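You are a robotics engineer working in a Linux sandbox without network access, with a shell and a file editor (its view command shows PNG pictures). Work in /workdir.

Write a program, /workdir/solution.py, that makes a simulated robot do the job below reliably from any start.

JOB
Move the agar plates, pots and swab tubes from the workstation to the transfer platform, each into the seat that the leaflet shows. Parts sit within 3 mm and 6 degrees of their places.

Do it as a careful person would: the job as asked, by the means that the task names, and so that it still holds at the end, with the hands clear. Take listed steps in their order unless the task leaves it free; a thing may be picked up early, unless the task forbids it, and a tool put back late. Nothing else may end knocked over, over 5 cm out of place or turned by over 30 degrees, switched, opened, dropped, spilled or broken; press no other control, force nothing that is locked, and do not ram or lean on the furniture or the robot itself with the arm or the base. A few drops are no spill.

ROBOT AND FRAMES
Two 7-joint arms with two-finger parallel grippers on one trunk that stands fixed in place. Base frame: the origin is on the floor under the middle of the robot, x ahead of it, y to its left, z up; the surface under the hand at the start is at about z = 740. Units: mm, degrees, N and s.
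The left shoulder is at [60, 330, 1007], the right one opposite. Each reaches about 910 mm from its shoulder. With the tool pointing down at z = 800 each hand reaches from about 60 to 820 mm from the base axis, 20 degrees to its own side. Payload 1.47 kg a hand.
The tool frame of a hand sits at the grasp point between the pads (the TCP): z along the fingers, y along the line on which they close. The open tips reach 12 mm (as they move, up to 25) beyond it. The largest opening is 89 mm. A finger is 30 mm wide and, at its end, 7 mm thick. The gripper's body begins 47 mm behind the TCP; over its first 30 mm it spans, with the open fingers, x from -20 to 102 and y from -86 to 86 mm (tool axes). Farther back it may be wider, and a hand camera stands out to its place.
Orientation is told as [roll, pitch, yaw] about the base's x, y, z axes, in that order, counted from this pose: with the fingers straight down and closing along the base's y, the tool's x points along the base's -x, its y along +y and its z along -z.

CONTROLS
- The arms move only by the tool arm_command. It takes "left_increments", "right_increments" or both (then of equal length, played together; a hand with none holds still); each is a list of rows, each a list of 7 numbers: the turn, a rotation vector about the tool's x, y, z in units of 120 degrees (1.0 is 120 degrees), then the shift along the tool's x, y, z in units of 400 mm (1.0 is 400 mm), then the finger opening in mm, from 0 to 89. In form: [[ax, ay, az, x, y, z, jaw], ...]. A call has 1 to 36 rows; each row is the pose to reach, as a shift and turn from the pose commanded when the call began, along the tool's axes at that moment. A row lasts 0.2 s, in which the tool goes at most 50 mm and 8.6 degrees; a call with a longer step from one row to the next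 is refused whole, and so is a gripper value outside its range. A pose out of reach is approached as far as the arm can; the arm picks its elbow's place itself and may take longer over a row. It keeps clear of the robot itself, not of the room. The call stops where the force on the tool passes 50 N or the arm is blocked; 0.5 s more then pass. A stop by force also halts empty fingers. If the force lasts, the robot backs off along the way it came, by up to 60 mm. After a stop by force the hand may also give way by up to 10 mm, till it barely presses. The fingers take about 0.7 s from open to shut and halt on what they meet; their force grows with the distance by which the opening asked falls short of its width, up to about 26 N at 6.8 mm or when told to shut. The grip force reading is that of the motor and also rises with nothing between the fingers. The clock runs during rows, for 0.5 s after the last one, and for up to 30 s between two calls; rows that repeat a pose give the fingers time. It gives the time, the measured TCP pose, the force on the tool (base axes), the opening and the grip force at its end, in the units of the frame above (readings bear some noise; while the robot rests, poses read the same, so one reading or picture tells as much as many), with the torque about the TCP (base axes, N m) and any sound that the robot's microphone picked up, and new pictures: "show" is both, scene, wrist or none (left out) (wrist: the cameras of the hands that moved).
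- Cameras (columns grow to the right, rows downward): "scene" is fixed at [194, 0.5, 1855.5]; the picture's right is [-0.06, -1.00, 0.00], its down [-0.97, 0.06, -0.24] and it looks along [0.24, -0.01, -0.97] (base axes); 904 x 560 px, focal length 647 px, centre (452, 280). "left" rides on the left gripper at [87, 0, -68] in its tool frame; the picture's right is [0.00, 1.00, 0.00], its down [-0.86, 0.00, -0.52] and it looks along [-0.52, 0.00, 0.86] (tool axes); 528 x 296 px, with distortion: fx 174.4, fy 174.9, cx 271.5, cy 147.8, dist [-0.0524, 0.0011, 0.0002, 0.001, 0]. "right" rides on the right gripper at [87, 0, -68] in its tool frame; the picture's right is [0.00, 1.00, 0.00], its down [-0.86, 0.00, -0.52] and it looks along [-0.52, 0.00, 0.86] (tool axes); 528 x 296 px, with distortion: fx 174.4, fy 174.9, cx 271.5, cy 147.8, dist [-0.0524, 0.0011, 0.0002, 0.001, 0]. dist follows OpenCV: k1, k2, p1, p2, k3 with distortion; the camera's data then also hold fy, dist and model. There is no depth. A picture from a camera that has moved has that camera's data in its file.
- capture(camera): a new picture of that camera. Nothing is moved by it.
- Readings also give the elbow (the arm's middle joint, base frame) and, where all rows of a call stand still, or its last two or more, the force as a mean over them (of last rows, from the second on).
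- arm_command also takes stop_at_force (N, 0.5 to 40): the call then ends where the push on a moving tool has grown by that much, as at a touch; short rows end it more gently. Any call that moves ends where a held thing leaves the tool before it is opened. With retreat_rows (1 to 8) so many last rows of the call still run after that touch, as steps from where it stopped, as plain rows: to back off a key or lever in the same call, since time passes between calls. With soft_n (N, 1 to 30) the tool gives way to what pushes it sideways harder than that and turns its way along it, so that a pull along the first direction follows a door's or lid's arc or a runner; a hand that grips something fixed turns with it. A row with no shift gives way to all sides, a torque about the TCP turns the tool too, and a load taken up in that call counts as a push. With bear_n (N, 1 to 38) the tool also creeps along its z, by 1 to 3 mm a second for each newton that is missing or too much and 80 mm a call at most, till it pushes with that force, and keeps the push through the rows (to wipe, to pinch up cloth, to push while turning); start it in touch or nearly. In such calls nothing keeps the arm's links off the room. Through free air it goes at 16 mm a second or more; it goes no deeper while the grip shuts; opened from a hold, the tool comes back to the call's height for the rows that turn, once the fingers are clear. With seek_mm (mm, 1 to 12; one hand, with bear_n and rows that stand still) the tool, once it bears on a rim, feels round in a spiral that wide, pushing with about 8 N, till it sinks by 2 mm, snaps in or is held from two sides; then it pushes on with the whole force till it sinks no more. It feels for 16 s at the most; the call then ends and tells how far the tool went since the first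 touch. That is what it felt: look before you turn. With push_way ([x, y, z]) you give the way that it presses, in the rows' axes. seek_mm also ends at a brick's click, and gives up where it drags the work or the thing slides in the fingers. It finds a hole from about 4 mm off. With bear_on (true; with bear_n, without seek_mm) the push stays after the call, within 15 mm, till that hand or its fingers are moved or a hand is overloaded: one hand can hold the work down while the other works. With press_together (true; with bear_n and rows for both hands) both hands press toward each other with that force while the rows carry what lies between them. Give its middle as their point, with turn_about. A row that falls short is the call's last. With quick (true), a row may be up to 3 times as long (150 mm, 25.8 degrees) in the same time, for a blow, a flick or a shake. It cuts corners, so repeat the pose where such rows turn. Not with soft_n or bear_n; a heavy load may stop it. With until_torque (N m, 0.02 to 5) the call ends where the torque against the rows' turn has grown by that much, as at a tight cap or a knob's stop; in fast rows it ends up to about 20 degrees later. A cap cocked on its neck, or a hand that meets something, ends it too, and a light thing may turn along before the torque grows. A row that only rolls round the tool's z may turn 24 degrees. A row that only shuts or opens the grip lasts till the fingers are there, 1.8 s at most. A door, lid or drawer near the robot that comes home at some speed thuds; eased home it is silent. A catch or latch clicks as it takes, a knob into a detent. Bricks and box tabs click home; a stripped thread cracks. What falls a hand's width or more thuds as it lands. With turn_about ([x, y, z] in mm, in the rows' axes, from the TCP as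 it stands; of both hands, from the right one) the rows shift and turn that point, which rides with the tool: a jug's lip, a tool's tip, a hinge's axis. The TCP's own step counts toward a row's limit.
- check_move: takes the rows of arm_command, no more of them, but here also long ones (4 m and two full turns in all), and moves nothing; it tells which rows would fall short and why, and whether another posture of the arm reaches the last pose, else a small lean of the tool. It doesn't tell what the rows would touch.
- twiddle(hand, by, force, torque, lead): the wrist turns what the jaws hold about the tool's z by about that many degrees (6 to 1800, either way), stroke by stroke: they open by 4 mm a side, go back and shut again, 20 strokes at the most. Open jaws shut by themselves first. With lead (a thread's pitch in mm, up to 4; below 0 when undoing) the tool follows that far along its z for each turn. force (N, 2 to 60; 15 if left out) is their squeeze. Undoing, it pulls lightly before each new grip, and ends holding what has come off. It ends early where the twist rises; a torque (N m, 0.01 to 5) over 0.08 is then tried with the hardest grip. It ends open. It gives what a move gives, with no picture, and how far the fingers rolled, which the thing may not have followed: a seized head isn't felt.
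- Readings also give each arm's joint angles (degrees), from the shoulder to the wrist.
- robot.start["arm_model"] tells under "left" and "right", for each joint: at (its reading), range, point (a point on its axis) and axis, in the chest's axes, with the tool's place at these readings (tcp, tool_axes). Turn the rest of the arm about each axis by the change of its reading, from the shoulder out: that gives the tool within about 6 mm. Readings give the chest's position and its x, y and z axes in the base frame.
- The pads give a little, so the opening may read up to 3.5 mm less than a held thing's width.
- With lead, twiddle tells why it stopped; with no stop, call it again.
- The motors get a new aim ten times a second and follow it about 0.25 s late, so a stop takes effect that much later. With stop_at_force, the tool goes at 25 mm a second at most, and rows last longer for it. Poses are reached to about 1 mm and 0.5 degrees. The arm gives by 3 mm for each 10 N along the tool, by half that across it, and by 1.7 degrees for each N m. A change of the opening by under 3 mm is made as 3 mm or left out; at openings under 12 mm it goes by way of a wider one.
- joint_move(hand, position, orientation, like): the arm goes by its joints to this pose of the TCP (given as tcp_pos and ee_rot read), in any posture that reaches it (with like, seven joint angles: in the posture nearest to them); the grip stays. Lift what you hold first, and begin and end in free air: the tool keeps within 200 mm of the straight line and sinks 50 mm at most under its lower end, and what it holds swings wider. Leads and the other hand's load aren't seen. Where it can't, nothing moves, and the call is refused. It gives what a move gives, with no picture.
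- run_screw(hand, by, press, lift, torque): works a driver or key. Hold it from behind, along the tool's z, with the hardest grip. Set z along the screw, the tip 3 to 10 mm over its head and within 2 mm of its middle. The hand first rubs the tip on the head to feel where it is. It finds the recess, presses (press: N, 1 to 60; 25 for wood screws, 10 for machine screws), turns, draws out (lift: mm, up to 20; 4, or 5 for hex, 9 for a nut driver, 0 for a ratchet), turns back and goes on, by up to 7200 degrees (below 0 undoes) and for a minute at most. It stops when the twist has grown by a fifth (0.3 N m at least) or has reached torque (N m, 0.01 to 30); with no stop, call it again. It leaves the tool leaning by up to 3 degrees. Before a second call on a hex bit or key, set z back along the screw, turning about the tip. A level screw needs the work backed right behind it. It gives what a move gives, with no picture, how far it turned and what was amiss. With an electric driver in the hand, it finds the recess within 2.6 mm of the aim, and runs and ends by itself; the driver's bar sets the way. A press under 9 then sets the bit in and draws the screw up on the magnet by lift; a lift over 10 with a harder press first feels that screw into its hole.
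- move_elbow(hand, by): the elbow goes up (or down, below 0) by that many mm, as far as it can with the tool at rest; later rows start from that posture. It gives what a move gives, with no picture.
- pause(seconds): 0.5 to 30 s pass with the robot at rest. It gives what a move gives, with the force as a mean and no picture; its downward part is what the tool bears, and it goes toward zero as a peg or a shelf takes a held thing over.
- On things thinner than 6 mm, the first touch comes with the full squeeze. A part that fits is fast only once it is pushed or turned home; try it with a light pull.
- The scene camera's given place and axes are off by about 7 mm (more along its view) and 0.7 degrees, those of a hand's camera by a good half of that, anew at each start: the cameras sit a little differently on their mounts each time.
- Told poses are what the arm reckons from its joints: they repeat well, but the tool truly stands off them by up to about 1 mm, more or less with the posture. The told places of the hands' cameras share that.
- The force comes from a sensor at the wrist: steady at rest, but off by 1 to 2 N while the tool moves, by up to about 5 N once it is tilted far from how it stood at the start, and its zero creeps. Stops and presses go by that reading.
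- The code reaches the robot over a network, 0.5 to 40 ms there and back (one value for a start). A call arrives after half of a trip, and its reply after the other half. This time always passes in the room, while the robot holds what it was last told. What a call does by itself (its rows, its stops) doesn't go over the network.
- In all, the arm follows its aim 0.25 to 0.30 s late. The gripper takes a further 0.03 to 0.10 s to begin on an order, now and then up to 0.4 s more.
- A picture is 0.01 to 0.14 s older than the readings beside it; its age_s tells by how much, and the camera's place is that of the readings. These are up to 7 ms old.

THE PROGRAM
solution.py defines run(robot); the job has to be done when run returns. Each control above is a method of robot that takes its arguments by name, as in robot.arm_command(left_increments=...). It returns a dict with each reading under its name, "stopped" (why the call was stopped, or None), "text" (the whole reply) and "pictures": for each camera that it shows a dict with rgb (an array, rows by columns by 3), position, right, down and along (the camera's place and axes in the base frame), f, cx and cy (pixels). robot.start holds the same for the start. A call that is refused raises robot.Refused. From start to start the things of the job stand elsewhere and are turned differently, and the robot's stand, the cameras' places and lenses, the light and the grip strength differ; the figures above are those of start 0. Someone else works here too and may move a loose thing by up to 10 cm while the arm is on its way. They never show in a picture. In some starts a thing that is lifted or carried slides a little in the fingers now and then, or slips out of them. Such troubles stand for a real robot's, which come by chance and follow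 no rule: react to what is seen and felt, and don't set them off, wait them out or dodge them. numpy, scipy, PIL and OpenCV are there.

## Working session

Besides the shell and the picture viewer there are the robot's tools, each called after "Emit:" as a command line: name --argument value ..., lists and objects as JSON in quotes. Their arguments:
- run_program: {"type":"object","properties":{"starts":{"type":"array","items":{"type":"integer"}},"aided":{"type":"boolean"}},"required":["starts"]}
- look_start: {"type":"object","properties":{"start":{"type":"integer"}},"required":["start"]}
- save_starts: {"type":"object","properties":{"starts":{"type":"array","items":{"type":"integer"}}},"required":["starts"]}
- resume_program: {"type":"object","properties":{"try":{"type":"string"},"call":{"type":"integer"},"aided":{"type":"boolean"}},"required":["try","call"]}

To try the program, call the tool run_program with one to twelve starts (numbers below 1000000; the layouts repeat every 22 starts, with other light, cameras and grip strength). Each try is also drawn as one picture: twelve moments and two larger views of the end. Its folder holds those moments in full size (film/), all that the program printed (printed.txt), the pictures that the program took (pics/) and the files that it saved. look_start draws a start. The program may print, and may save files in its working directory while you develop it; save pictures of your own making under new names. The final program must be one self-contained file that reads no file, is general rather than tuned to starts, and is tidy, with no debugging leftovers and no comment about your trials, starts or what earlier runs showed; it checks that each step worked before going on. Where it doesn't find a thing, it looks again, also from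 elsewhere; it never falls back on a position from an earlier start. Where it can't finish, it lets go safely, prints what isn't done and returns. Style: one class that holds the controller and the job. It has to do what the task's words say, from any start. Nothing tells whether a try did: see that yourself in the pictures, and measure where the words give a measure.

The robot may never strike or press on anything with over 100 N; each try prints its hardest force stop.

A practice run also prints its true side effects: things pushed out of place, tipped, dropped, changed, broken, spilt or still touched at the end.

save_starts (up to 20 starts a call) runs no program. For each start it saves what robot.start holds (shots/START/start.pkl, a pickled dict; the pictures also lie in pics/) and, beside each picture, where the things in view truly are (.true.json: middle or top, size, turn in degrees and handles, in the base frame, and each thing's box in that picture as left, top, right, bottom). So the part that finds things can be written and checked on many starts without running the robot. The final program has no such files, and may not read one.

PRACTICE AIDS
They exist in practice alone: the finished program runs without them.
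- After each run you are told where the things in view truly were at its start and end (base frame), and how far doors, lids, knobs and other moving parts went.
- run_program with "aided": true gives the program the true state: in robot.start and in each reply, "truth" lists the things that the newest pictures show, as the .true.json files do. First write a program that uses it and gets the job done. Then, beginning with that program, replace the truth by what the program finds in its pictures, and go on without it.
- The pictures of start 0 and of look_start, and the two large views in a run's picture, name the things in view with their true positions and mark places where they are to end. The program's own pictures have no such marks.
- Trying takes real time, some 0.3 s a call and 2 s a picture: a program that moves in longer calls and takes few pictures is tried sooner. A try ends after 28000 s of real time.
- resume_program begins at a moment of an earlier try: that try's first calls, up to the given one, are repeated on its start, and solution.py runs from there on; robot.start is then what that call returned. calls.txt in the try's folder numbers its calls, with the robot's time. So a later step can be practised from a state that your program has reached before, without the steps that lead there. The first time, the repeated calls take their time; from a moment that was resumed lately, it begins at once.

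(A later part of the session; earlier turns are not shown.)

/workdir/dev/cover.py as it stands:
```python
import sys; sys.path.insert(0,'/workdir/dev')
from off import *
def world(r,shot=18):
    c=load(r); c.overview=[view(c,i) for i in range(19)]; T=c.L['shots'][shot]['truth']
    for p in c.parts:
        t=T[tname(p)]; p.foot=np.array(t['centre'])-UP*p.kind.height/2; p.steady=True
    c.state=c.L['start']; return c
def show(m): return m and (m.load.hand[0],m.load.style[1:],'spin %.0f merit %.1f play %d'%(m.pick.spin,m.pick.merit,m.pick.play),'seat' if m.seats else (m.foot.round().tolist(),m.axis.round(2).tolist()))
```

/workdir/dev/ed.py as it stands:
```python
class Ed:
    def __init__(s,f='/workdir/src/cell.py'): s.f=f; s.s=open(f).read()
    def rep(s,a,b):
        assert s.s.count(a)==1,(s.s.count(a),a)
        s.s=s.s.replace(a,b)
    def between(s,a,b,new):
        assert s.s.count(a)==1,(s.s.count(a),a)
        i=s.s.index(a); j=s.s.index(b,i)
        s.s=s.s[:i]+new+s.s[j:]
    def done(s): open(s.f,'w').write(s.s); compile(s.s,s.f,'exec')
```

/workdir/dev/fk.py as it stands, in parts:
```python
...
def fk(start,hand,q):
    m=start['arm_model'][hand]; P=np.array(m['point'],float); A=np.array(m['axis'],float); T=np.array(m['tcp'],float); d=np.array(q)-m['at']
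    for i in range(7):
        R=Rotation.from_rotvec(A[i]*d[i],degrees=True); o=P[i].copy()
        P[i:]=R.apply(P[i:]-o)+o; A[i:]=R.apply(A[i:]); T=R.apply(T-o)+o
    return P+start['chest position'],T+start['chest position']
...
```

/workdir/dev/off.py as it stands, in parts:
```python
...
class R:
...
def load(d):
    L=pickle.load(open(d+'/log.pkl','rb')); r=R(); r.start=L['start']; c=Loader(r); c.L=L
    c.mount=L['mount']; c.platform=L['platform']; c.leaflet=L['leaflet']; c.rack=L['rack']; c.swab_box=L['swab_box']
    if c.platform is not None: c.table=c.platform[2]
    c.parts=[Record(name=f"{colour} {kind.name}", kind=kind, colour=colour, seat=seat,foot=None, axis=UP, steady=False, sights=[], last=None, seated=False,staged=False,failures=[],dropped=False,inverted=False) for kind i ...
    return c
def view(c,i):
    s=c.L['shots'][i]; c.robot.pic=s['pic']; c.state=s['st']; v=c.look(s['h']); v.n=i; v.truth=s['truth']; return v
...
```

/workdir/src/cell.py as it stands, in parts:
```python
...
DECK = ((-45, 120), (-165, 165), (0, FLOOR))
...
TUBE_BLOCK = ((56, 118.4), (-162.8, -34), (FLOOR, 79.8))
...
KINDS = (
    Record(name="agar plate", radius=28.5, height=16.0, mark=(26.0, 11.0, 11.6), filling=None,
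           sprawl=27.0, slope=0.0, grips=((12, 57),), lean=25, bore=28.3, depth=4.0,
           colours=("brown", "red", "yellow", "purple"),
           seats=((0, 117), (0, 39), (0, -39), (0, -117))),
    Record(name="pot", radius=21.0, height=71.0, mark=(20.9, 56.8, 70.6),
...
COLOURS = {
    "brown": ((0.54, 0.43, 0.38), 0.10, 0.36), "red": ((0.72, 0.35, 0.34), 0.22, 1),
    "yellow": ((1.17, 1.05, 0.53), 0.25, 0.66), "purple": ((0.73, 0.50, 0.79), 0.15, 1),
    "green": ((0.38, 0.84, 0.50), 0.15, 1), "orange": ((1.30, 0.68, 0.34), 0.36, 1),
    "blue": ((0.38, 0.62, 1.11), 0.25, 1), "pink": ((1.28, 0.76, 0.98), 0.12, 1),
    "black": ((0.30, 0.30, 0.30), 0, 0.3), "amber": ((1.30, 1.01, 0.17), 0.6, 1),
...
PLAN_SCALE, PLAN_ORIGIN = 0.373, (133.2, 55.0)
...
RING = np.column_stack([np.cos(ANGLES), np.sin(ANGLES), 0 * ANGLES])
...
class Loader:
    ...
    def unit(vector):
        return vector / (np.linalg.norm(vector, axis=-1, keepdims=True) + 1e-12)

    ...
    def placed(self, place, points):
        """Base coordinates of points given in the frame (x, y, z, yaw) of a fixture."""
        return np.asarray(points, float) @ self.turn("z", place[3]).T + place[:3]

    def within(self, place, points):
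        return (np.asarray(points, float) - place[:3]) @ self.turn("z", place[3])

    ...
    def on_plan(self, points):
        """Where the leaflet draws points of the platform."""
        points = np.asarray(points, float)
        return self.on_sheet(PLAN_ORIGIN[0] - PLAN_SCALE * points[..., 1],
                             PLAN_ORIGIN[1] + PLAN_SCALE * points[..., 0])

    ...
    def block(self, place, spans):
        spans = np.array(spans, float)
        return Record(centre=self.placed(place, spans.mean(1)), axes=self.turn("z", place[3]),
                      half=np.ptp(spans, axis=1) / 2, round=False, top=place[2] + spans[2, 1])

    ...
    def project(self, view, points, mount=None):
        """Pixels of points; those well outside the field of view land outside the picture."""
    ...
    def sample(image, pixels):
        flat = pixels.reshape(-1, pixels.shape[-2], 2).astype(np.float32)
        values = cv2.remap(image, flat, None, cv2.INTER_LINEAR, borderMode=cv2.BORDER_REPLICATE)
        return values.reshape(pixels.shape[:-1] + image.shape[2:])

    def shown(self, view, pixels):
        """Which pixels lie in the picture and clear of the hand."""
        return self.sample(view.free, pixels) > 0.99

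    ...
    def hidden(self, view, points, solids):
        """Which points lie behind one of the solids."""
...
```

```bash
cd /workdir/dev; cat > t14.py <<'E'
# per-kind tints and scores of the leaflet reading on all logs
from off import *
import glob
def tints_of(c,views):
    out=[]; platform=[c.block(c.platform,s) for s in (DECK,TUBE_BLOCK)]
    for kind in KINDS:
        T=[]
        for x,y in kind.seats:
            points=c.placed(c.leaflet,c.on_plan(RING[::4]*kind.radius*0.35+[x,y,0])); R=[]
            for v in views:
                px=c.project(v,points)
                if c.shown(v,px).all() and not c.hidden(v,points,platform).any(): R.append((np.linalg.det(np.cov(px.T)),c.sample(v.image,px).mean(0)))
            s,col=zip(*R); T.append(np.average(col,axis=0,weights=np.square(s)))
        out.append(np.array(T))
    return out
ALL={}
for d in sorted(glob.glob('/workdir/runs/019_*')+glob.glob('/workdir/runs/020_*')):
    c=load(d); 
    n=[int(l.split('plan')[1].split()[0]) for l in open(d+'/dev.txt') if '] plan ' in l][0]
    views=[view(c,i) for i in range(1,n+1)]
    T=tints_of(c,views); ALL[d]=T; line=d[-11:]
    for kind,t in zip(KINDS,T):
        u=c.unit((t-t.mean(0)).ravel()); M=[]
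        for order in permutations(kind.colours):
            p=np.array([COLOURS[k][0] for k in order]); M.append((c.unit((p-p.mean(0)).ravel())@u,order))
        (s,_),(b,o)=sorted(M)[-2:]
        line+=f'  {b:.2f}/{s:.2f} {o==kind.colours}'
    print(line,c.leaflet.round(1))
pickle.dump(ALL,open('leaf.pkl','wb'))
for k in range(3): print(np.mean([T[k] for T in ALL.values()],0).round(2), np.std([T[k] for T in ALL.values()],0).round(2),ALL['/workdir/runs/020_start65'][k].round(2),sep='\n')
E
python t14.py
```

```text
019_start44  0.91/0.80 True  0.98/0.62 True  0.97/0.81 True [ 708.2 -280.4  741.2    3.8]
019_start47  0.94/0.84 True  0.99/0.63 True  0.98/0.75 True [ 754.9 -328.4  740.7  -10.8]
019_start49  0.88/0.77 True  0.99/0.59 True  0.95/0.83 True [ 776.8 -185.8  741.4   -2.4]
019_start51  0.90/0.79 True  0.99/0.59 True  0.95/0.83 True [ 763.4 -216.7  741.     5.7]
019_start52  0.88/0.78 True  1.00/0.56 True  0.95/0.84 True [ 762.8 -167.3  740.4   -3.4]
019_start53  0.89/0.78 True  0.99/0.62 True  0.97/0.80 True [ 752.5 -210.6  740.7    0.9]
019_start54  0.89/0.79 True  0.99/0.62 True  0.97/0.81 True [ 821.3 -202.6  740.7   -2.2]
019_start55  0.87/0.77 True  0.99/0.59 True  0.98/0.78 True [ 833.9 -296.2  740.8    1. ]
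019_start56  0.91/0.80 True  0.99/0.63 True  0.96/0.80 True [ 771.5 -279.4  741.2    1.1]
019_start57  0.90/0.79 True  0.99/0.59 True  0.97/0.80 True [ 761.5 -224.2  740.5    3.5]
020_start45  0.85/0.78 True  0.99/0.61 True  0.94/0.85 True [ 781.5 -215.9  740.8   -0.1]
020_start46  0.89/0.79 True  0.99/0.56 True  0.96/0.75 True [777.  -34.1 740.5  -3.1]
020_start48  0.87/0.76 True  0.98/0.59 True  0.95/0.82 True [ 735.1 -294.5  740.2   11.5]
020_start50  0.86/0.74 True  0.99/0.61 True  0.98/0.79 True [ 733.8 -491.9  739.9    5.5]
020_start58  0.90/0.79 True  1.00/0.57 True  0.96/0.82 True [ 784.1 -109.9  740.3    0.5]
020_start59  0.87/0.77 True  0.99/0.60 True  0.95/0.84 True [ 781.7 -194.8  740.1    0.6]
020_start60  0.87/0.77 True  0.99/0.58 True  0.95/0.83 True [ 767.2 -191.5  739.9   -3.1]
020_start61  0.87/0.76 True  0.99/0.59 True  0.96/0.81 True [ 749.7 -253.5  741.    -9.9]
020_start62  0.89/0.78 True  0.99/0.60 True  0.95/0.83 True [ 732.1 -196.3  740.7    7.6]
020_start63  0.91/0.81 True  0.99/0.60 True  0.97/0.79 True [ 743.8 -212.6  741.1    9. ]
020_start64  0.87/0.76 True  0.99/0.60 True  0.95/0.83 True [ 779.5 -184.6  741.4   -1.1]
020_start65  0.84/0.78 True  0.99/0.60 True  0.93/0.85 True [ 782.3 -200.2  740.4    1.3]
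[[0.43 0.32 0.25]
 [0.67 0.23 0.22]
 [0.88 0.72 0.21]
 [0.35 0.25 0.45]]
[[0.05 0.04 0.03]
 [0.07 0.03 0.03]
 [0.09 0.07 0.03]
 [0.03 0.03 0.04]]
[[0.49 0.35 0.27]
 [0.76 0.25 0.24]
 [0.97 0.79 0.21]
 [0.34 0.24 0.45]]
[[0.26 0.54 0.32]
 [0.97 0.47 0.23]
 [0.28 0.41 0.69]]
[[0.03 0.05 0.03]
 [0.08 0.04 0.03]
 [0.03 0.04 0.07]]
[[0.28 0.61 0.35]
 [1.1  0.51 0.24]
 [0.31 0.47 0.79]]
[[0.86 0.54 0.56]
 [0.31 0.26 0.16]
 [0.34 0.41 0.18]]
[[0.09 0.06 0.06]
 [0.05 0.04 0.03]
 [0.06 0.05 0.03]]
[[0.97 0.59 0.62]
 [0.35 0.28 0.16]
 [0.33 0.39 0.15]]
```

```bash
cd /workdir/dev; python - <<'E'
from ed import Ed
e=Ed()
e.rep('''PLAN_SCALE, PLAN_ORIGIN = 0.373, (133.2, 55.0)
''','''PLAN_SCALE, PLAN_ORIGIN = 0.373, (133.2, 55.0)
INKS = {
    "brown": (0.43, 0.32, 0.25), "red": (0.67, 0.23, 0.22), "yellow": (0.88, 0.72, 0.21),
    "purple": (0.35, 0.25, 0.45), "green": (0.29, 0.48, 0.25), "orange": (0.97, 0.47, 0.23),
    "blue": (0.28, 0.41, 0.69), "pink": (0.86, 0.54, 0.56), "black": (0.28, 0.23, 0.17),
}
''')
e.rep("palette = np.array([COLOURS[colour][0] for colour in order])","palette = np.array([INKS[colour] for colour in order])")
e.done()
E
sed -i 's/COLOURS\[k\]\[0\] for k in order/INKS[k] for k in order/' t14.py; python t14.py | head -22; cut -c1-220 ../runs/020_start62/dev.txt | grep -v "sight\|over rel\|insert True" | sed -n 14,90p
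```

```text
019_start44  1.00/0.85 True  0.99/0.64 True  0.99/0.87 True [ 708.2 -280.4  741.2    3.8]
019_start47  0.98/0.83 True  0.98/0.65 True  0.98/0.81 True [ 754.9 -328.4  740.7  -10.8]
019_start49  1.00/0.86 True  0.99/0.61 True  0.98/0.89 True [ 776.8 -185.8  741.4   -2.4]
019_start51  1.00/0.86 True  0.99/0.61 True  0.98/0.89 True [ 763.4 -216.7  741.     5.7]
019_start52  1.00/0.86 True  0.99/0.57 True  0.98/0.89 True [ 762.8 -167.3  740.4   -3.4]
019_start53  1.00/0.85 True  0.98/0.64 True  0.99/0.87 True [ 752.5 -210.6  740.7    0.9]
019_start54  1.00/0.87 True  0.98/0.64 True  0.99/0.87 True [ 821.3 -202.6  740.7   -2.2]
019_start55  1.00/0.86 True  1.00/0.61 True  1.00/0.85 True [ 833.9 -296.2  740.8    1. ]
019_start56  1.00/0.85 True  0.98/0.64 True  0.99/0.86 True [ 771.5 -279.4  741.2    1.1]
019_start57  1.00/0.86 True  0.99/0.61 True  0.99/0.87 True [ 761.5 -224.2  740.5    3.5]
020_start45  1.00/0.86 True  0.99/0.62 True  0.98/0.90 True [ 781.5 -215.9  740.8   -0.1]
020_start46  1.00/0.86 True  0.99/0.56 True  0.97/0.82 True [777.  -34.1 740.5  -3.1]
020_start48  1.00/0.86 True  1.00/0.61 True  0.98/0.88 True [ 735.1 -294.5  740.2   11.5]
020_start50  1.00/0.86 True  0.98/0.63 True  0.99/0.85 True [ 733.8 -491.9  739.9    5.5]
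020_start58  1.00/0.86 True  0.99/0.57 True  0.99/0.88 True [ 784.1 -109.9  740.3    0.5]
020_start59  1.00/0.87 True  0.99/0.61 True  0.98/0.89 True [ 781.7 -194.8  740.1    0.6]
020_start60  1.00/0.87 True  1.00/0.58 True  0.98/0.89 True [ 767.2 -191.5  739.9   -3.1]
020_start61  1.00/0.85 True  1.00/0.61 True  0.99/0.87 True [ 749.7 -253.5  741.    -9.9]
020_start62  1.00/0.86 True  0.99/0.62 True  0.98/0.88 True [ 732.1 -196.3  740.7    7.6]
020_start63  1.00/0.85 True  0.99/0.61 True  0.99/0.86 True [ 743.8 -212.6  741.1    9. ]
020_start64  1.00/0.86 True  0.99/0.61 True  0.98/0.89 True [ 779.5 -184.6  741.4   -1.1]
020_start65  0.99/0.87 True  0.99/0.61 True  0.97/0.91 True [ 782.3 -200.2  740.4    1.3]
[65 98s cpu27]    purple agar plate: err [-0.9 -0.3 -0.5] tilt 0/0 steady n5
[65 98s cpu27]    yellow agar plate: err [-1.3 -1.4 -0.5] tilt 0/0 steady n5
[65 98s cpu27]    red agar plate: err [-1.8 -2.1 -0.5] tilt 0/0 steady n5
[65 98s cpu27]    brown agar plate: err [-1.4 -1.2 -0.5] tilt 0/0 steady n5
[65 98s cpu27]    blue pot: err [-0.5 -1.5  0. ] tilt 0/0 steady n5
[65 98s cpu27]    orange pot: err [-0.   1.2  0. ] tilt 0/0 steady n5
[65 98s cpu27]    green pot: err [ 0.3 -2.1 -1.2] tilt 4/7 ASKEW n5
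[65 98s cpu27]    green swab tube: err [-0.4 -0.   0. ] tilt 0/0 steady n5
[65 98s cpu27]    black swab tube: err [-0.4 -1.   0. ] tilt 0/0 steady n5
[65 98s cpu27]    pink swab tube: err [-0.9 -0.3  0. ] tilt 0/0 steady n5
[65 98s cpu28] PLAN purple agar plate [737. 329. 746.] (('left', 0, (12, 57)), 'spin 60 merit 11.0 play 18', array([380., -90., 740.]))
[77 143s cpu29]    straighten left [  11.    9.   18.  123.   -4.   49. -116.] [  26.    8.    3.  123.   -0.   49. -118.] t 1.1 [ 0.  1. -0.] LOADED
[78 143s cpu29] STOPPED arm_command stopped in row 10 (left hand): the held thing left the tool; the commanded pose is now the measured one
[78 145s cpu29] SLIP purple agar plate from [737. 328. 771.] at [380. -91. 802.] t 9.2 stopped in row 1
[78 145s cpu29] SETBACK the purple agar plate slipped out of the fingers
[85 160s cpu29]    straighten right [ 64. -23. -28. 142.  -6.  55. -50.] [ 34. -20.   0. 142.   8.  55. -61.] t 1.3 [ 0. -0.  0.] 
[90 170s cpu30]    straighten left [ -8. -23.  25. 142.  10.  61.  17.] [ 18. -21.   0. 142.  -0.  60.  26.] t 1.3 [-0. -0. -0.] 
[92 174s cpu30]    straighten left [ 22.   4.  24. 131.  -2.  46. 122.] [ 35.   4.  11. 131.  -1.  46. 121.] t 1.2 [-0. -0.  0.] 
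[101 186s cpu31]   SEARCHED 25 purple agar plate: err [-0.2 -0.1 -0.5] tilt 0/180 steady INV n5 [369.0, 11.0, 748.0]
[101 186s cpu31] PLAN purple agar plate [369.  11. 740.] (('right', 62, (12, 57)), 'spin 160 merit 8.0 play 18', array([380., -90., 787.]))
[103 192s cpu31]    straighten left [ 36. -26. -21. 147. -11.  58. -94.] [  14.  -25.   -1.  147.   -1.   58. -103.] t 2.0 [-0.  0.  0.] 
[106 198s cpu31]    straighten right [ 10. -46.  20. 167.  23.  21.  -8.] [ 23. -45.   1. 168.  -9.  20.  14.] t 1.5 [ 0. -0.  0.] 
[107 198s cpu31] STOPPED arm_command stopped in row 1 (right hand): the arm was blocked (forearm on something outside); the commanded pose is now the measured one
[107 200s cpu31] REACH FAIL right [ 49. 455. 852.   0.  62. 111.] [ 23. 369. 977.   1.  37. 175.] [ 48. -48. -27. 165. -51.  30.  43.] the right hand was held up
[107 200s cpu31] SETBACK the right hand was held up
[107 200s cpu32] PLAN purple agar plate [369.  11. 740.] (('right', 62, (12, 57)), 'spin 160 merit 4.0 play 18', array([380., -90., 787.]))
[108 202s cpu32]    straighten right [ 48. -48. -27. 165. -51.  30.  43.] [ 23. -45.   1. 168. -10.  20.  14.] t 2.1 [ 0. -0.  0.] 
[109 202s cpu32] STOPPED arm_command stopped in row 3 (right hand): the arm was blocked (forearm on something outside); the commanded pose is now the measured one
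[109 204s cpu32] REACH FAIL right [ 49. 455. 852.   0.  62. 111.] [ 23. 369. 976.   1.  38. 175.] [ 48. -48. -28. 165. -52.  30.  43.] the right hand was held up
[109 204s cpu32] SETBACK the right hand was held up
[109 204s cpu32] PLAN purple agar plate [369.  11. 740.] (('left', 62, (12, 57)), 'spin 250 merit 9.5 play 18', array([380., -90., 787.]))
[110 206s cpu32]    straighten right [ 48. -48. -28. 165. -52.  30.  43.] [ 23. -44.   1. 168. -11.  20.  15.] t 2.0 [ 0. -0. -0.] 
[114 217s cpu33]    straighten left [ -8. -49.  37. 168.  30.  26.   4.] [ 18. -43.   2. 169. -24.  26.  42.] t 1.9 [-0.  0.  0.] 
[116 223s cpu33]    straighten left [-72. -55. 126.  95.  -7.  88. 126.] [ 68.  40.  -0.  92. -37. 100. 150.] t 3.8 [-0. -0. -0.] 
[127 241s cpu33] STOPPED arm_command stopped in row 5 (left hand): the held thing left the tool; the commanded pose is now the measured one
[127 243s cpu33] SLIP purple agar plate from [366.  -3. 767.] at [348. -79. 824.] t 11.7 stopped in row 5
[127 243s cpu33] SETBACK the purple agar plate slipped out of the fingers
[130 249s cpu33]    straighten left [ 19. -55. -24. 152. -20.  82. -68.] [-15. -50.   1. 153.   0.  77. -90.] t 1.5 [0. 0. 0.] 
[145 272s cpu34]    straighten right [ 15. -25.  30. 148.   7.  52.  63.] [ 45. -22.   1. 148.  -8.  52.  76.] t 1.4 [ 0. -1. -0.] 
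[147 275s cpu35]   SEARCHED 32 purple agar plate: err [ 0.6 -0.3 -0.5] tilt 0/0 steady n5 [326.0, -86.0, 748.0]
[147 275s cpu35] PLAN purple agar plate [327. -86. 740.] (('right', 0, (12, 57)), 'spin 110 merit 11.0 play 18', 'seat')
[160 294s cpu36] PLAN yellow agar plate [526. 136. 746.] (('right', 0, (12, 57)), 'spin 110 merit 11.0 play 18', 'seat')
[173 315s cpu37]    SEEK
[177 336s cpu38] PLAN red agar plate [358. 231. 740.] (('right', 15, (12, 57)), 'spin 230 merit 10.7 play 18', 'seat')
[180 344s cpu38]    straighten right [ 44.  31.  22. 100. -23.  38.  28.] [ 62.  29.   1. 101.  -7.  35.  18.] t 1.2 [ 1. -1.  0.] 
[195 365s cpu40] PLAN brown agar plate [645. 149. 746.] (('right', 15, (12, 57)), 'spin 220 merit 10.9 play 18', 'seat')
[209 385s cpu41] PLAN blue pot [422.  37. 740.] (('right', 0, (64, 42)), 'spin 110 merit 11.0 play 18', 'seat')
[219 402s cpu41]    straighten right [ 49.   6. -26. 120.   3.  55. 116.] [ 29.   6.  -6. 120.   0.  55. 118.] t 1.3 [0. 0. 0.] LOADED
[225 410s cpu42] PLAN orange pot [904. 203. 740.] (('left', 35, (64, 42)), 'spin 170 merit 8.5 play 18', array([380., -30., 740.]))
[239 437s cpu43]    straighten left [ 82.  30. -46.  94. -16.  59.  89.] [ 46.  24.  -0.  92. -38.  67. 102.] t 1.7 [0. 0. 0.] LOADED
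[245 444s cpu43] PLAN orange pot [381. -31. 740.] (('right', 0, (64, 42)), 'spin 140 merit 11.0 play 18', 'seat')
[248 451s cpu43]    straighten left [ 20. -56. -25. 152. -21.  82. 113.] [-16. -50.   1. 153.   1.  77.  89.] t 1.5 [-0.  0.  0.] 
[257 464s cpu43] STOPPED arm_command stopped in row 1 (right hand): the held thing left the tool; the commanded pose is now the measured one
[257 464s cpu43] SLIP orange pot from [381. -30. 816.] at [380. -30. 852.] t 1.7 stopped in row 1
[257 464s cpu43] SETBACK the orange pot slipped out of the fingers
[265 476s cpu44]    straighten right [ 41. -29. -24. 142. -12.  65. -84.] [ 15. -26.  -1. 142.  -0.  64. -95.] t 1.3 [-0. -0.  0.] 
[268 482s cpu44]    straighten left [ -5. -19.  19. 139.   7.  60. 100.] [ 16. -18.   0. 139.   0.  59. 106.] t 1.2 [ 0. -0. -0.] 
[278 496s cpu46]   SEARCHED 58 orange pot: err [ 0.8  0.1 -0.4] tilt 86/86 steady n5 [398.0, -12.0, 759.0]
[278 496s cpu46] PLAN orange pot [374. -37. 756.] (('right', 60, (64, 42)), 'spin 225 merit 11.0 play 18', array([380., -30., 740.]))
[283 510s cpu46]    straighten right [ 25.  36.  24.  88. -12.  86.   7.] [43. 34.  1. 88. -1. 85. -1.] t 2.1 [ 0.  0. -0.] 
[297 530s cpu47] PLAN orange pot [381. -31. 740.] (('right', 0, (64, 42)), 'spin 180 merit 11.0 play 18', 'seat')
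[300 535s cpu47]    straighten right [ 14. -10.  26. 148.  48.  25. -73.] [ 41.  -9.  -1. 149.  40.  22. -68.] t 1.3 [ 0. -0. -0.] 
[302 539s cpu47]    straighten right [ 22.  -1.  21. 130.   1.  51.  42.] [ 22.  -1.  21. 130.   1.  51.  42.] t 1.1 [0. 0. 0.] 
[309 549s cpu47]    straighten right [ 22.   4.  21. 133.  -2.  43.  45.] [ 37.   4.   6. 133.  -1.  43.  44.] t 1.2 [0. 0. 0.] LOADED
[316 560s cpu48] PLAN green pot [598.  49. 742.] (('right', 0, (64, 42)), 'spin -90 merit 7.0 play 18', array([380., -30., 740.]))
[320 569s cpu48]    straighten right [ 19.  39.  23.  76. -17.  65. -45.] [ 34.  37.   1.  76.  -2.  63. -53.] t 1.2 [-0.  0.  1.] 
[334 590s cpu49] PLAN green pot [383. -33. 740.] (('right', 0, (64, 42)), 'spin 110 merit 11.0 play 18', 'seat')
[347 609s cpu50] PLAN green swab tube [729. 150. 746.] (('right', 35, (76, 15)), 'spin 200 merit 10.2 play 18', 'seat')
[365 642s cpu51] PLAN black swab tube [729. 194. 746.] (('right', 35, (76, 15)), 'spin 220 merit 9.0 play 18', 'seat')
[369 651s cpu51]    straighten right [ 25.  69.  37.  38. -40.  46.  10.] [38. 65.  1. 39.  2. 42. -4.] t 1.6 [ 0.  0. -0.] 
[379 670s cpu52]    straighten right [ -9. -41.  46. 151.  -3.  42.  63.] [ 39. -28.   2. 148. -41.  53.  92.] t 1.8 [-0.  0.  0.] LOADED
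[386 682s cpu52] PLAN pink swab tube [728. 105. 746.] (('right', 25, (76, 15)), 'spin 210 merit 10.9 play 18', 'seat')
[390 690s cpu52]    straighten right [ 19.  58.  31.  51. -34.  52.  17.] [33. 55.  0. 52. -2. 49.  4.] t 1.5 [ 0.  0. -0.] 
[407 722s cpu53]    straighten right [   3.   18.   21.  100.   -7.   64. -140.] [  21.   17.   -0.  100.   -0.   63. -145.] t 1.1 [ 0. -0.  0.] 
[410 725s cpu54] inspect []
[412 728s cpu54] RESULT pur[-1, -1, 0]t0 yel[-1, 0, 0]t0 red[0, 0, 0]t0 bro[1, 0, 0]t0 blu[0, 0, 0]t0 ora[1, 0, 0]t0 gre[1, -1, 0]t0 gre[0, -1, 0]t0 bla[0, -1, 0]t0 pin[0, -1, 0]t0
[412 728s cpu54] STATS swivel 126 elbow -351 jm 36
```

```bash
cd /workdir/dev; cat fk.py; grep -n "calib" ../runs/020_start62/dev.txt; sed -n 104,110p ../runs/020_start62/calls.txt | cut -c1-300; python - <<'E'
import pickle,numpy as np
L=pickle.load(open('/workdir/runs/020_start62/log.pkl','rb'))
m=L['start']['arm_model']['right']
for k,v in m.items(): print(k,np.round(v,2).tolist())
print(L['start']['chest position'])
E
```

```text
import sys,glob; sys.path.insert(0,'/workdir/dev')
from off import *
def fk(start,hand,q):
    m=start['arm_model'][hand]; P=np.array(m['point'],float); A=np.array(m['axis'],float); T=np.array(m['tcp'],float); d=np.array(q)-m['at']
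    for i in range(7):
        R=Rotation.from_rotvec(A[i]*d[i],degrees=True); o=P[i].copy()
        P[i:]=R.apply(P[i:]-o)+o; A[i:]=R.apply(A[i:]); T=R.apply(T-o)+o
    return P+start['chest position'],T+start['chest position']
if __name__=='__main__':
    c=load('/workdir/runs/019_start52'); st=c.L['start']
    print(st['arm_model']['right']['range'], c.arms['right'])
    for q in ([53,-41,-34,138,-22,78,112],[65,-40,-37,144,-32,69,70],[67,-39,-40,143,-31,66,47],[37,-46,-38,143,-28,78,-16],[93,-26,-99,112,-16,57,-50],[107,-40,-81,154,2,11,-66]):
        P,T=fk(st,'right',q); print(q,'elbow',P[3].round(),'wrist',P[5].round(),T.round())
    for d in sorted(glob.glob('runs/019*')):
        L=pickle.load(open(d+'/log.pkl','rb'))
        print(d[5:],[ (h[0],int(L['start'][h+'_elbow'][0]),int(min(s['st'][h+'_elbow'][0] for s in L['shots'])),int(min(s['st'][h+'_elbow'][1] for s in L['shots']))) for h in HANDS],np.round(L['start']['chest position']))
3:[18 24s cpu1] calib right 5 True [ 556.9 -134.4  739.5    0.3] [ 1.62 -3.93 -4.85  0.33 -0.01 -0.56] 466.6
10:[49 73s cpu3] calib left 5 True [ 556.9 -134.4  739.5    0.3] [ 1.42 -1.03 -2.17 -0.03  0.35 -0.34] 387.2
104 194.0 s arm_command
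105 197.0 s arm_command
106 198.5 s joint_move
107 200.1 s arm_command
108 202.2 s joint_move
109 204.2 s arm_command
110 206.2 s joint_move
at [59.49, -22.7, -20.89, 116.8, -7.96, 84.58, -139.18]
range [[-175.0, 175.0], [-116.0, 118.0], [-175.0, 175.0], [-3.0, 181.0], [-175.0, 175.0], [-95.0, 178.0], [-175.0, 175.0]]
point [[60.0, -330.0, 0.0], [60.0, -330.0, 0.0], [2.6, -427.4, 270.3], [41.7, -397.9, 289.2], [312.1, -178.3, 333.4], [312.1, -178.3, 333.4], [369.6, -128.6, 236.4]]
axis [[0.0, 0.0, 1.0], [-0.86, 0.51, 0.0], [-0.2, -0.33, 0.92], [-0.64, 0.76, 0.14], [0.75, 0.65, -0.09], [-0.65, 0.76, -0.0], [0.0, -0.0, -1.0]]Traceback (most recent call last):
  File "<stdin>", line 4, in <module>
    return _wrapfunc(a, 'round', decimals=decimals, out=out)
    return _wrapit(obj, method, *args, **kwds)
    result = getattr(arr, method)(*args, **kwds)
numpy._core._exceptions._UFuncOutputCastingError: Cannot cast ufunc 'multiply' output from dtype('float64') to dtype('bool') with casting rule 'same_kind'
```

View /workdir/runs/020_start62/film.png

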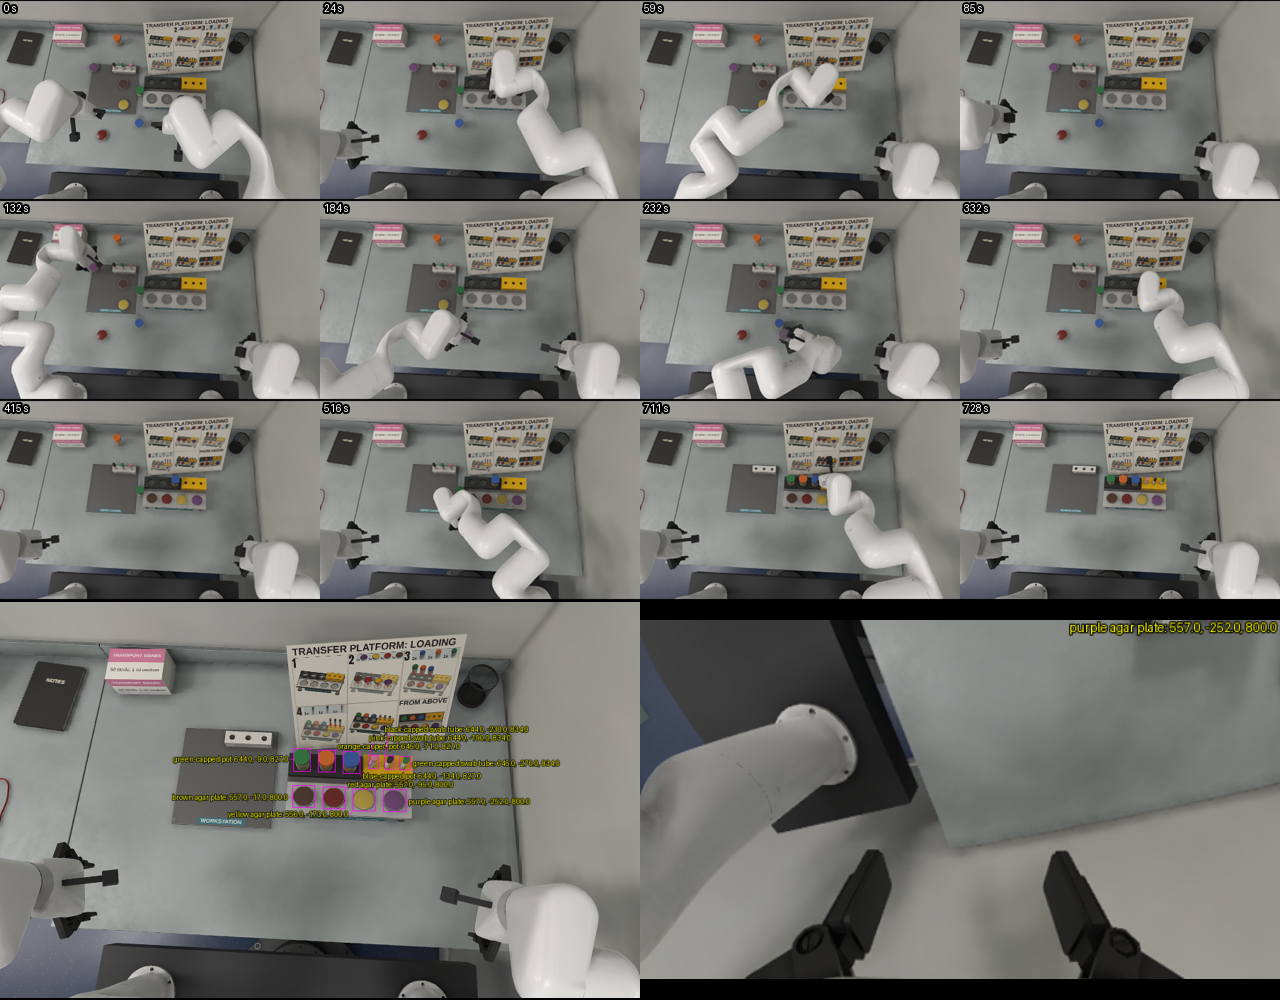

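```bash
cd /workdir/dev; python - <<'E'
from fk import *
c=load('/workdir/runs/020_start62'); st=c.L['start']
print(c.platform, c.arms['right'])
for q in ([48,-48,-27,165,-51,30,43],[23,-45,1,168,-9,20,14],[10,-46,20,167,23,21,-8]):
    P,T=fk(st,'right',q); print(q,'elbow',P[2].round(),P[3].round(),'wrist',P[5].round(),T.round(), c.within(c.platform,P[3]).round())
for q in ([-8,-49,37,168,30,26,4],[-72,-55,126,95,-7,88,126]):
    P,T=fk(st,'left',q); print(q,'elbow',P[2].round(),P[3].round(),'wrist',P[5].round(),T.round())
E
grep -h "straighten" ../runs/020_*/dev.txt | awk '{gsub(/[\[\]]/," "); for(i=1;i<=NF;i++) if($i=="straighten"){ s=$(i+4); if(s<0)s=-s; if(s>42) print $0}}' | cut -c1-170
```

```text
[ 556.941536   -134.35745764  739.52978686    0.27447576] namespace(shoulder=array([  60. , -329.9, 1007.2]), upper=np.float64(297.62718289833674), fore=np.float64(351.1323966825049), crook=np.float64(10.16270625245108), bend=np.float64(0.22268480576551763), tool=np.float64(246.80655), offset=np.float64(76.05669077735368))
[48, -48, -27, 165, -51, 30, 43] elbow [ -86. -492. 1203.] [ -47. -484. 1238.] wrist [ 228. -290. 1138.] [ 396. -183.  974.] [-606. -347.  498.]
[23, -45, 1, 168, -9, 20, 14] elbow [-131. -411. 1214.] [ -97. -395. 1251.] wrist [ 205. -264. 1130.] [ 399. -184.  979.] [-655. -258.  512.]
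[10, -46, 20, 167, 23, 21, -8] elbow [-148. -366. 1211.] [-117. -343. 1246.] wrist [ 196. -235. 1130.] [ 398. -178.  980.] [-675. -205.  507.]
[-8, -49, 37, 168, 30, 26, 4] elbow [-159.  299. 1199.] [-127.  272. 1231.] wrist [ 200.  228. 1110.] [398. 228. 945.]
[-72, -55, 126, 95, -7, 88, 126] elbow [ -14.  102. 1175.] [  21.   72. 1150.] wrist [ 240. -164. 1010.] [366.   2. 856.]
 177 316s cpu38     straighten right  -10.  48.  47.  88. -11.  50. -71.    25.  37.   0.  87.  30.  54. -95.  t 1.9  -0.  0.  0.  LOADED
 259 452s cpu38     straighten right  -12. -16.  59. 145.  12.  28.  18.    43.  -9.   2. 145. -15.  28.  38.  t 1.9   0.  0. -0.  
 1 2s cpu0     straighten left    85.  -41.  -50.  126.  -30.   83. -134.     18.  -22.   -1.  128.   -0.   74. -162.  t 2.1   0.  0. -1.  
 216 384s cpu41     straighten right  -56. -41.  67. 137.   2.  60.  86.    20. -13.   1. 134. -36.  71. 118.  t 2.3  -0. -0. -0.  LOADED
 153 257s cpu35     straighten right   -3. -37.  43. 151. -11.  42.  71.    40. -26.   2. 148. -42.  52.  94.  t 1.7   0. -0.  0.  LOADED
 1 2s cpu0     straighten left    83.  -39.  -48.  123.  -28.   86. -135.     18.  -22.   -1.  124.   -0.   78. -162.  t 2.1   0. -0. -0.  
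 166 284s cpu37     straighten left  -58. -80. 104. 103.  17.  40.  82.    68.  38.  -1.  98. -71.  68. 132.  t 3.9   0. -0.  0.  
 313 524s cpu47     straighten right  -19. -42.  55. 157.   6.  32.  56.    33. -25.   2. 154. -46.  44.  95.  t 1.9  -0. -0. -0.  LOADED
 116 223s cpu33     straighten left  -72. -55. 126.  95.  -7.  88. 126.    68.  40.  -0.  92. -37. 100. 150.  t 3.8  -0. -0. -0.  
 239 437s cpu43     straighten left   82.  30. -46.  94. -16.  59.  89.    46.  24.  -0.  92. -38.  67. 102.  t 1.7  0. 0. 0.  LOADED
 379 670s cpu52     straighten right   -9. -41.  46. 151.  -3.  42.  63.    39. -28.   2. 148. -41.  53.  92.  t 1.8  -0.  0.  0.  LOADED
 1 7s cpu0     straighten left  -56. -34.  45. 129.  24.  78. 158.     14.  -23.  -12.  130.   -5.   72. -175.  t 7.2  -0.  0. -0.  
 228 393s cpu35     straighten left   95.  52. -70.  89.   4.  58.  79.    48.  29.  -1.  86. -48.  71. 108.  t 2.2  0. 0. 0.  LOADED
 287 497s cpu38     straighten right  -16. -41.  56. 155.   4.  35.  62.    37. -24.   2. 152. -45.  47.  97.  t 2.6  -0. -0. -0.  LOADED
```

```bash
cd /workdir; for d in runs/019_* runs/020_*; do echo -n "$(basename $d) "; grep -m1 "calib right" $d/dev.txt | sed 's/.*True//;s/\].*/]/' | tr '\n' ' '; grep STATS $d/dev.txt | sed 's/.*STATS//' | tr '\n' ' '; echo; done; cat dev/kin.py; python - <<'E'
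import json,glob
for s in range(22):
    f=glob.glob(f'/workdir/shots/{s}/pics/*scene.true.json')
    if not f: continue
    T=json.load(open(f[0]))
    T=T if isinstance(T,list) else T.get('things',T)
    print(s,[ (t['name'][:12],t.get('centre') or t.get('top')) for t in T if 'plate' not in t['name'] and 'pot' not in t['name'] and 'capped' not in t['name']][:4])
    if s>1: break
E
```

```text
019_start44  [ 556.3 -234.9  739.9    0.2] 
019_start47  [ 606.2 -284.6  739.6    0. ] 
019_start49  [ 555.9 -234.3  739.8    0.3] 
019_start51  [ 556.4 -184.3  739.6    0.2] 
019_start52  [ 556.4 -134.4  739.6    0.2] 
019_start53  [ 556.8 -184.   739.5    0.1] 
019_start54  [ 607.  -235.3  739.8    0.2] 
019_start55  [ 606.5 -284.7  739.6    0. ] 
019_start56  [ 556.2 -234.5  739.8    0.2] 
019_start57  [ 556.5 -184.6  739.6   -0. ] 
020_start45  [ 557.1 -234.9  739.8    0.1]  swivel 47 elbow -234 jm 27 
020_start46  [ 557.6 -134.4  740.     0.2]  swivel 59 elbow -347 jm 28 
020_start48  [ 556.9 -233.7  739.5    0.1]  swivel 39 elbow -167 jm 14 
020_start50  [ 555.9 -433.6  739.2    0.4]  swivel 67 elbow -35 jm 21 
020_start58  [ 556.2 -133.6  739.3    0.4]  swivel 26 elbow -294 jm 8 
020_start59  [ 556.4 -234.5  739.9    0.1]  swivel 43 elbow -157 jm 19 
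020_start60  [ 557.1 -184.3  739.3    0.3]  swivel 104 elbow -263 jm 29 
020_start61  [ 557.5 -233.6  739.9    0.2]  swivel 33 elbow -175 jm 24 
020_start62  [ 556.9 -134.4  739.5    0.3]  swivel 126 elbow -351 jm 36 
020_start63  [ 555.7 -134.8  739.8    0.5]  swivel 70 elbow -260 jm 32 
020_start64  [ 556.8 -233.5  740.4    0.1]  swivel 37 elbow -191 jm 14 
020_start65  [ 556.9 -234.4  739.9    0.2]  swivel 22 elbow -146 jm 3 
import sys,glob; sys.path.insert(0,'/workdir/dev')
from cover import *
import cell,os; V=os.environ.get('V')
class K(Loader):
    def play(s,hand,places,axes,settle=0,**o):
        s.parked.discard(hand); st=s.state=dict(s.state); st[hand+'_tcp_pos']=places[-1]
        st[hand+'_ee_rot']=Rotation.from_matrix(axes[-1]@TOOL_DOWN).as_euler('xyz',degrees=True)
        h=s.polar(hand,places[-1],axes[-1])[5]; st[hand+'_joint angles']=[0,0,0,0,0,60,(h-180)*(1 if hand=='left' else -1)]
        st[hand+'_width']=s.jaw[hand] or s.w; s.rowsn+=len(places); return False
    def route(s,hand,a,b,*x):
        r=super().route(hand,a,b,*x)
        if s.load and r and V: s.out.append(str([(int(q[1]),int(q[2]-s.table)) for q in r[1:-1]])+'\n')
        return r
    def straighten(s,hand): pass
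    def pick(s,load,stance): s.w=load.width; return super().pick(load,stance)
    def insert(s,place,axes,depth): s.play(s.load.hand,place[None],axes[None]); return True
    def sight(s,*a): return True
    def look(s,h): return None
    def in_seat(s,*a): return True
    def follow(s,*a): return True
    def search(s,p): raise Setback('lost')
    def plan(s,part,*a,**k):
        m=super().plan(part,*a,**k); s.out.append(f"{part.colour[:3]}:"+(f"{m.load.hand[0]}{m.load.style[1]}{'' if m.seats else 's'}" if m else 'NONE')); return m
    def attempt(s,step,*a):
        try: step(*a)
        except Setback as e:
            if 'lost' not in str(e): s.out.append(f'!{e}')
def kin(r):
    c=world(r); c.__class__=K; c.out=[]; c.rowsn=0; T=c.L['shots'][18]['truth']
    for p in c.parts:
        t=T[tname(p)]
        if t['tilt']>45:
            p.axis=RING[8]; p.foot=np.array(t['centre'])+2*UP-p.axis*35.5
        p.steady=t['tilt']<2 or t['tilt']>80
    c.park('right'); c.park('left'); return c
if __name__=='__main__':
    for r in sys.argv[1:]:
        c=kin(r); t=time.time()
        for p in c.parts: c.load_part(p)
        print(r[5:],' '.join(c.out),'rows',c.rowsn,'cpu',round(time.time()-t),flush=True)
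0 []
1 []
2 []
```

```bash
cd /workdir/dev; python - <<'E'
from fk import *
import re
for d in sorted(glob.glob('/workdir/runs/020_*')):
    L=pickle.load(open(d+'/log.pkl','rb')); st=L['start']; py=L['platform'][1]
    print(d[-11:],round(py),'start elbow',st['right_elbow'][1]-round(py))
    prev=''
    for l in open(d+'/dev.txt'):
        if 'PLAN' in l: prev=l[:110].strip()
        if 'straighten right' in l:
            q=[float(x) for x in re.findall(r'right \[([^\]]*)\]',l)[0].split()]
            P,T=fk(st,'right',q)
            if min(P[2][1],P[3][1])<-420: print('    ',l[:10],q,P[2].round(),P[3].round(),'span',np.linalg.norm(P[5]-P[1]).round(),T.round())
E
```

```text
020_start45 -235 start elbow -142.89999999999998
     [134 248s  [60.0, -37.0, -23.0, 156.0, -21.0, 45.0, 16.0] [ -28. -483. 1241.] [   9. -459. 1270.] span 263.0 [ 339. -124.  943.]
     [261 455s  [79.0, -21.0, -22.0, 153.0, -11.0, 47.0, -112.0] [  40. -433. 1280.] [  68. -392. 1298.] span 278.0 [239. -53. 874.]
     [266 461s  [38.0, -46.0, 22.0, 167.0, 23.0, 44.0, -17.0] [-106. -460. 1210.] [ -92. -423. 1246.] span 206.0 [221. -78. 907.]
020_start46 -134 start elbow -146.0
     [290 508s  [47.0, -46.0, -32.0, 158.0, -31.0, 52.0, 24.0] [ -84. -484. 1210.] [ -42. -481. 1243.] span 253.0 [ 375. -254.  943.]
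     [342 596s  [53.0, -42.0, -22.0, 159.0, -21.0, 48.0, 16.0] [ -58. -487. 1225.] [ -20. -470. 1257.] span 248.0 [ 339. -165.  940.]
020_start48 -234 start elbow -60.0
020_start50 -434 start elbow -83.10000000000002
     [3 6s cpu0 [71.0, -47.0, -40.0, 127.0, -28.0, 92.0, -140.0] [ -10. -533. 1207.] [  31. -518. 1236.] span 401.0 [ 373. -277. 1071.]
020_start58 -134 start elbow -179.0
     [30 50s cp [41.0, -34.0, -26.0, 142.0, -15.0, 69.0, 104.0] [ -64. -437. 1250.] [ -19. -429. 1276.] span 332.0 [ 378. -271.  983.]
020_start59 -234 start elbow -189.0
     [4 7s cpu0 [61.0, -28.0, -23.0, 119.0, -10.0, 88.0, -139.0] [  -7. -451. 1266.] [  32. -423. 1288.] span 436.0 [ 355. -158. 1099.]
020_start60 -184 start elbow -143.0
     [187 323s  [62.0, -34.0, -19.0, 155.0, -16.0, 43.0, 12.0] [ -17. -475. 1250.] [  17. -447. 1278.] span 268.0 [320. -88. 943.]
020_start61 -234 start elbow -108.10000000000002
020_start62 -134 start elbow -264.0
     [3 6s cpu0 [60.0, -23.0, -21.0, 117.0, -8.0, 85.0, -139.0] [   3. -429. 1277.] [  42. -399. 1296.] span 444.0 [ 366. -128. 1093.]
     [31 47s cp [36.0, -33.0, -22.0, 143.0, -13.0, 69.0, 102.0] [ -69. -424. 1253.] [ -24. -416. 1279.] span 327.0 [ 372. -275.  977.]
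     [85 160s c [64.0, -23.0, -28.0, 142.0, -6.0, 55.0, -50.0] [  10. -433. 1277.] [  51. -405. 1295.] span 332.0 [ 355. -106.  944.]
     [108 202s  [48.0, -48.0, -27.0, 165.0, -51.0, 30.0, 43.0] [ -86. -492. 1203.] [ -47. -484. 1238.] span 217.0 [ 396. -183.  974.]
     [110 206s  [48.0, -48.0, -28.0, 165.0, -52.0, 30.0, 43.0] [ -86. -492. 1203.] [ -47. -485. 1238.] span 217.0 [ 398. -187.  973.]
     [265 476s  [41.0, -29.0, -24.0, 142.0, -12.0, 65.0, -84.0] [ -47. -423. 1263.] [  -2. -412. 1287.] span 332.0 [ 386. -248.  967.]
020_start63 -135 start elbow -145.2
020_start64 -233 start elbow -153.89999999999998
     [31 49s cp [39.0, -33.0, -25.0, 142.0, -14.0, 69.0, 103.0] [ -64. -430. 1253.] [ -19. -422. 1279.] span 332.0 [ 378. -275.  980.]
020_start65 -234 start elbow -98.80000000000001
```

```bash
cd /workdir/dev; cp ../src/cell.py cell_v2.py; (cd /workdir/dev; python kin.py ../runs/020_start{45,46,48,50,58,60,62,63} > /tmp/k0.txt 2>&1; cat /tmp/k0.txt); python - <<'E'
from ed import Ed
e=Ed()
e.rep("ok=(slack > 2.5) & (span > 190) & (abs(roll) < 163) & (abs(twist) < 75) & bent)",
      "ok=(slack > 2.5) & (span > 265) & (abs(roll) < 163) & (abs(twist) < 75) & bent)")
e.rep("hinge=hinge, slack=slack, twist=abs(twist), flex=flex, joints=joints,","side=side, hinge=hinge, slack=slack, twist=abs(twist), flex=flex, joints=joints,")
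e.rep('''        links = [arm.elbow, arm.wrist + 45 * arm.hinge, arm.wrist - 45 * arm.hinge,
                 (arm.wrist + places - 170 * axes[:, :, 2]) / 2]
''','''        links = [arm.elbow + ELBOW_PLAY * arm.side, arm.elbow - ELBOW_PLAY * arm.side,
                 arm.wrist + 45 * arm.hinge, arm.wrist - 45 * arm.hinge,
                 (arm.wrist + places - 170 * axes[:, :, 2]) / 2]
''')
e.rep("np.repeat([110, 50, 50, 48, 60, 60, 60, 60], len(places))","np.repeat([90, 90, 50, 50, 48, 60, 60, 60, 60], len(places))")
e.rep('''# How far the upper arm may roll before the elbow is brought back on top, clear of the side wall.
MOST_SWIVEL = 18.0
''','''# How far the upper arm may roll before the elbow is brought back on top, and the room (mm) that is
# left for the elbow to stray sideways.
MOST_SWIVEL, ELBOW_PLAY = 15.0, 80.0
''')
e.rep("-(-len(places) // 12)","-(-len(places) // 9)")
e.done()
E
python kin.py ../runs/020_start{45,46,48,50,58,60,62,63} 2>&1
```

```text
ns/020_start45 pur:r0 yel:l15s yel:r0 red:r0s red:r0 bro:r25 blu:r0 ora:l0s ora:r0 gre:r0 gre:r15 bla:r25 pin:r15 rows 976 cpu 10
ns/020_start46 pur:l0s pur:r0 yel:r15 red:l15s red:r0 bro:r0 blu:l0s blu:r0 ora:r0 gre:l60s gre:r0 gre:r35 bla:r35 pin:r25 rows 1136 cpu 9
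ns/020_start48 pur:r15 yel:r0s yel:r0 red:l25s red:r0 bro:l0s bro:r0 blu:l15s blu:r0 ora:r0 gre:r0s gre:r0 gre:r15 bla:r25 pin:r15 rows 1042 cpu 8
ns/020_start50 pur:r25 yel:r0 red:r0 bro:r0 blu:r0 ora:r35 gre:r45 gre:r0 bla:r15 pin:r0 rows 798 cpu 7
ns/020_start58 pur:r15 yel:l0s yel:r0 red:r15s red:r0 bro:r0 blu:r35 ora:l25s ora:r0 gre:r25 gre:r35 bla:r35 pin:r25 rows 1008 cpu 11
ns/020_start60 pur:r25 yel:r0 red:r15 bro:r0 blu:l0s blu:r0 ora:r15 gre:r15 gre:r25 bla:r35 pin:r15 rows 789 cpu 7
ns/020_start62 pur:l0s pur:r0 yel:r0 red:r15 bro:r15 blu:r0 ora:l35s ora:r0 gre:r0s gre:r0 gre:r35 bla:r35 pin:r25 rows 968 cpu 9
ns/020_start63 pur:r15 yel:l0s yel:r0 red:r0 bro:r15 blu:r35 ora:l15s ora:r0 gre:l45s gre:r0 gre:r35 bla:r35 pin:r25 rows 1034 cpu 9
ns/020_start45 pur:r0 yel:l15s yel:r0 red:r0s red:r0 bro:r25 blu:r0 ora:l0s ora:r0 gre:r0 gre:r15 bla:r25 pin:r15 rows 974 cpu 9
ns/020_start46 pur:l0s pur:r0 yel:r15 red:l15s red:r0 bro:r0 blu:l0s blu:r0 ora:r0 gre:l60s gre:r0 gre:r35 bla:r35 pin:r25 rows 1121 cpu 9
ns/020_start48 pur:r15 yel:r0s yel:r0 red:l25s red:r0 bro:l0s bro:r0 blu:l15s blu:r0 ora:r0 gre:r0s gre:r0 gre:r15 bla:r25 pin:r15 rows 1040 cpu 9
ns/020_start50 pur:r25 yel:r0 red:r0 bro:r0 blu:r0 ora:r35 gre:r45 gre:r0 bla:r15 pin:r0 rows 791 cpu 7
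ns/020_start58 pur:r15 yel:l0s yel:r0 red:r15s red:r0 bro:r0 blu:r35 ora:l25s ora:r0 gre:r25 gre:r35 bla:r35 pin:r25 rows 992 cpu 9
ns/020_start60 pur:r25 yel:r0 red:r15 bro:r0 blu:l0s blu:r0 ora:r15 gre:r15 gre:r25 bla:r35 pin:r15 rows 783 cpu 6
ns/020_start62 pur:l0s pur:r0 yel:r0 red:r15 bro:r15 blu:r0 ora:l35s ora:r0 gre:r0s gre:r0 gre:r35 bla:r35 pin:r25 rows 953 cpu 10
ns/020_start63 pur:r15 yel:l0s yel:r0 red:r0 bro:r15 blu:r35 ora:l15s ora:r0 gre:l45s gre:r0 gre:r35 bla:r35 pin:r25 rows 1020 cpu 10
```

```bash
cd /workdir/dev; cat cover.py
```

```text
import sys; sys.path.insert(0,'/workdir/dev')
from off import *
def world(r,shot=18):
    c=load(r); c.overview=[view(c,i) for i in range(19)]; T=c.L['shots'][shot]['truth']
    for p in c.parts:
        t=T[tname(p)]; p.foot=np.array(t['centre'])-UP*p.kind.height/2; p.steady=True
    c.state=c.L['start']; return c
def show(m): return m and (m.load.hand[0],m.load.style[1:],'spin %.0f merit %.1f play %d'%(m.pick.spin,m.pick.merit,m.pick.play),'seat' if m.seats else (m.foot.round().tolist(),m.axis.round(2).tolist()))
```

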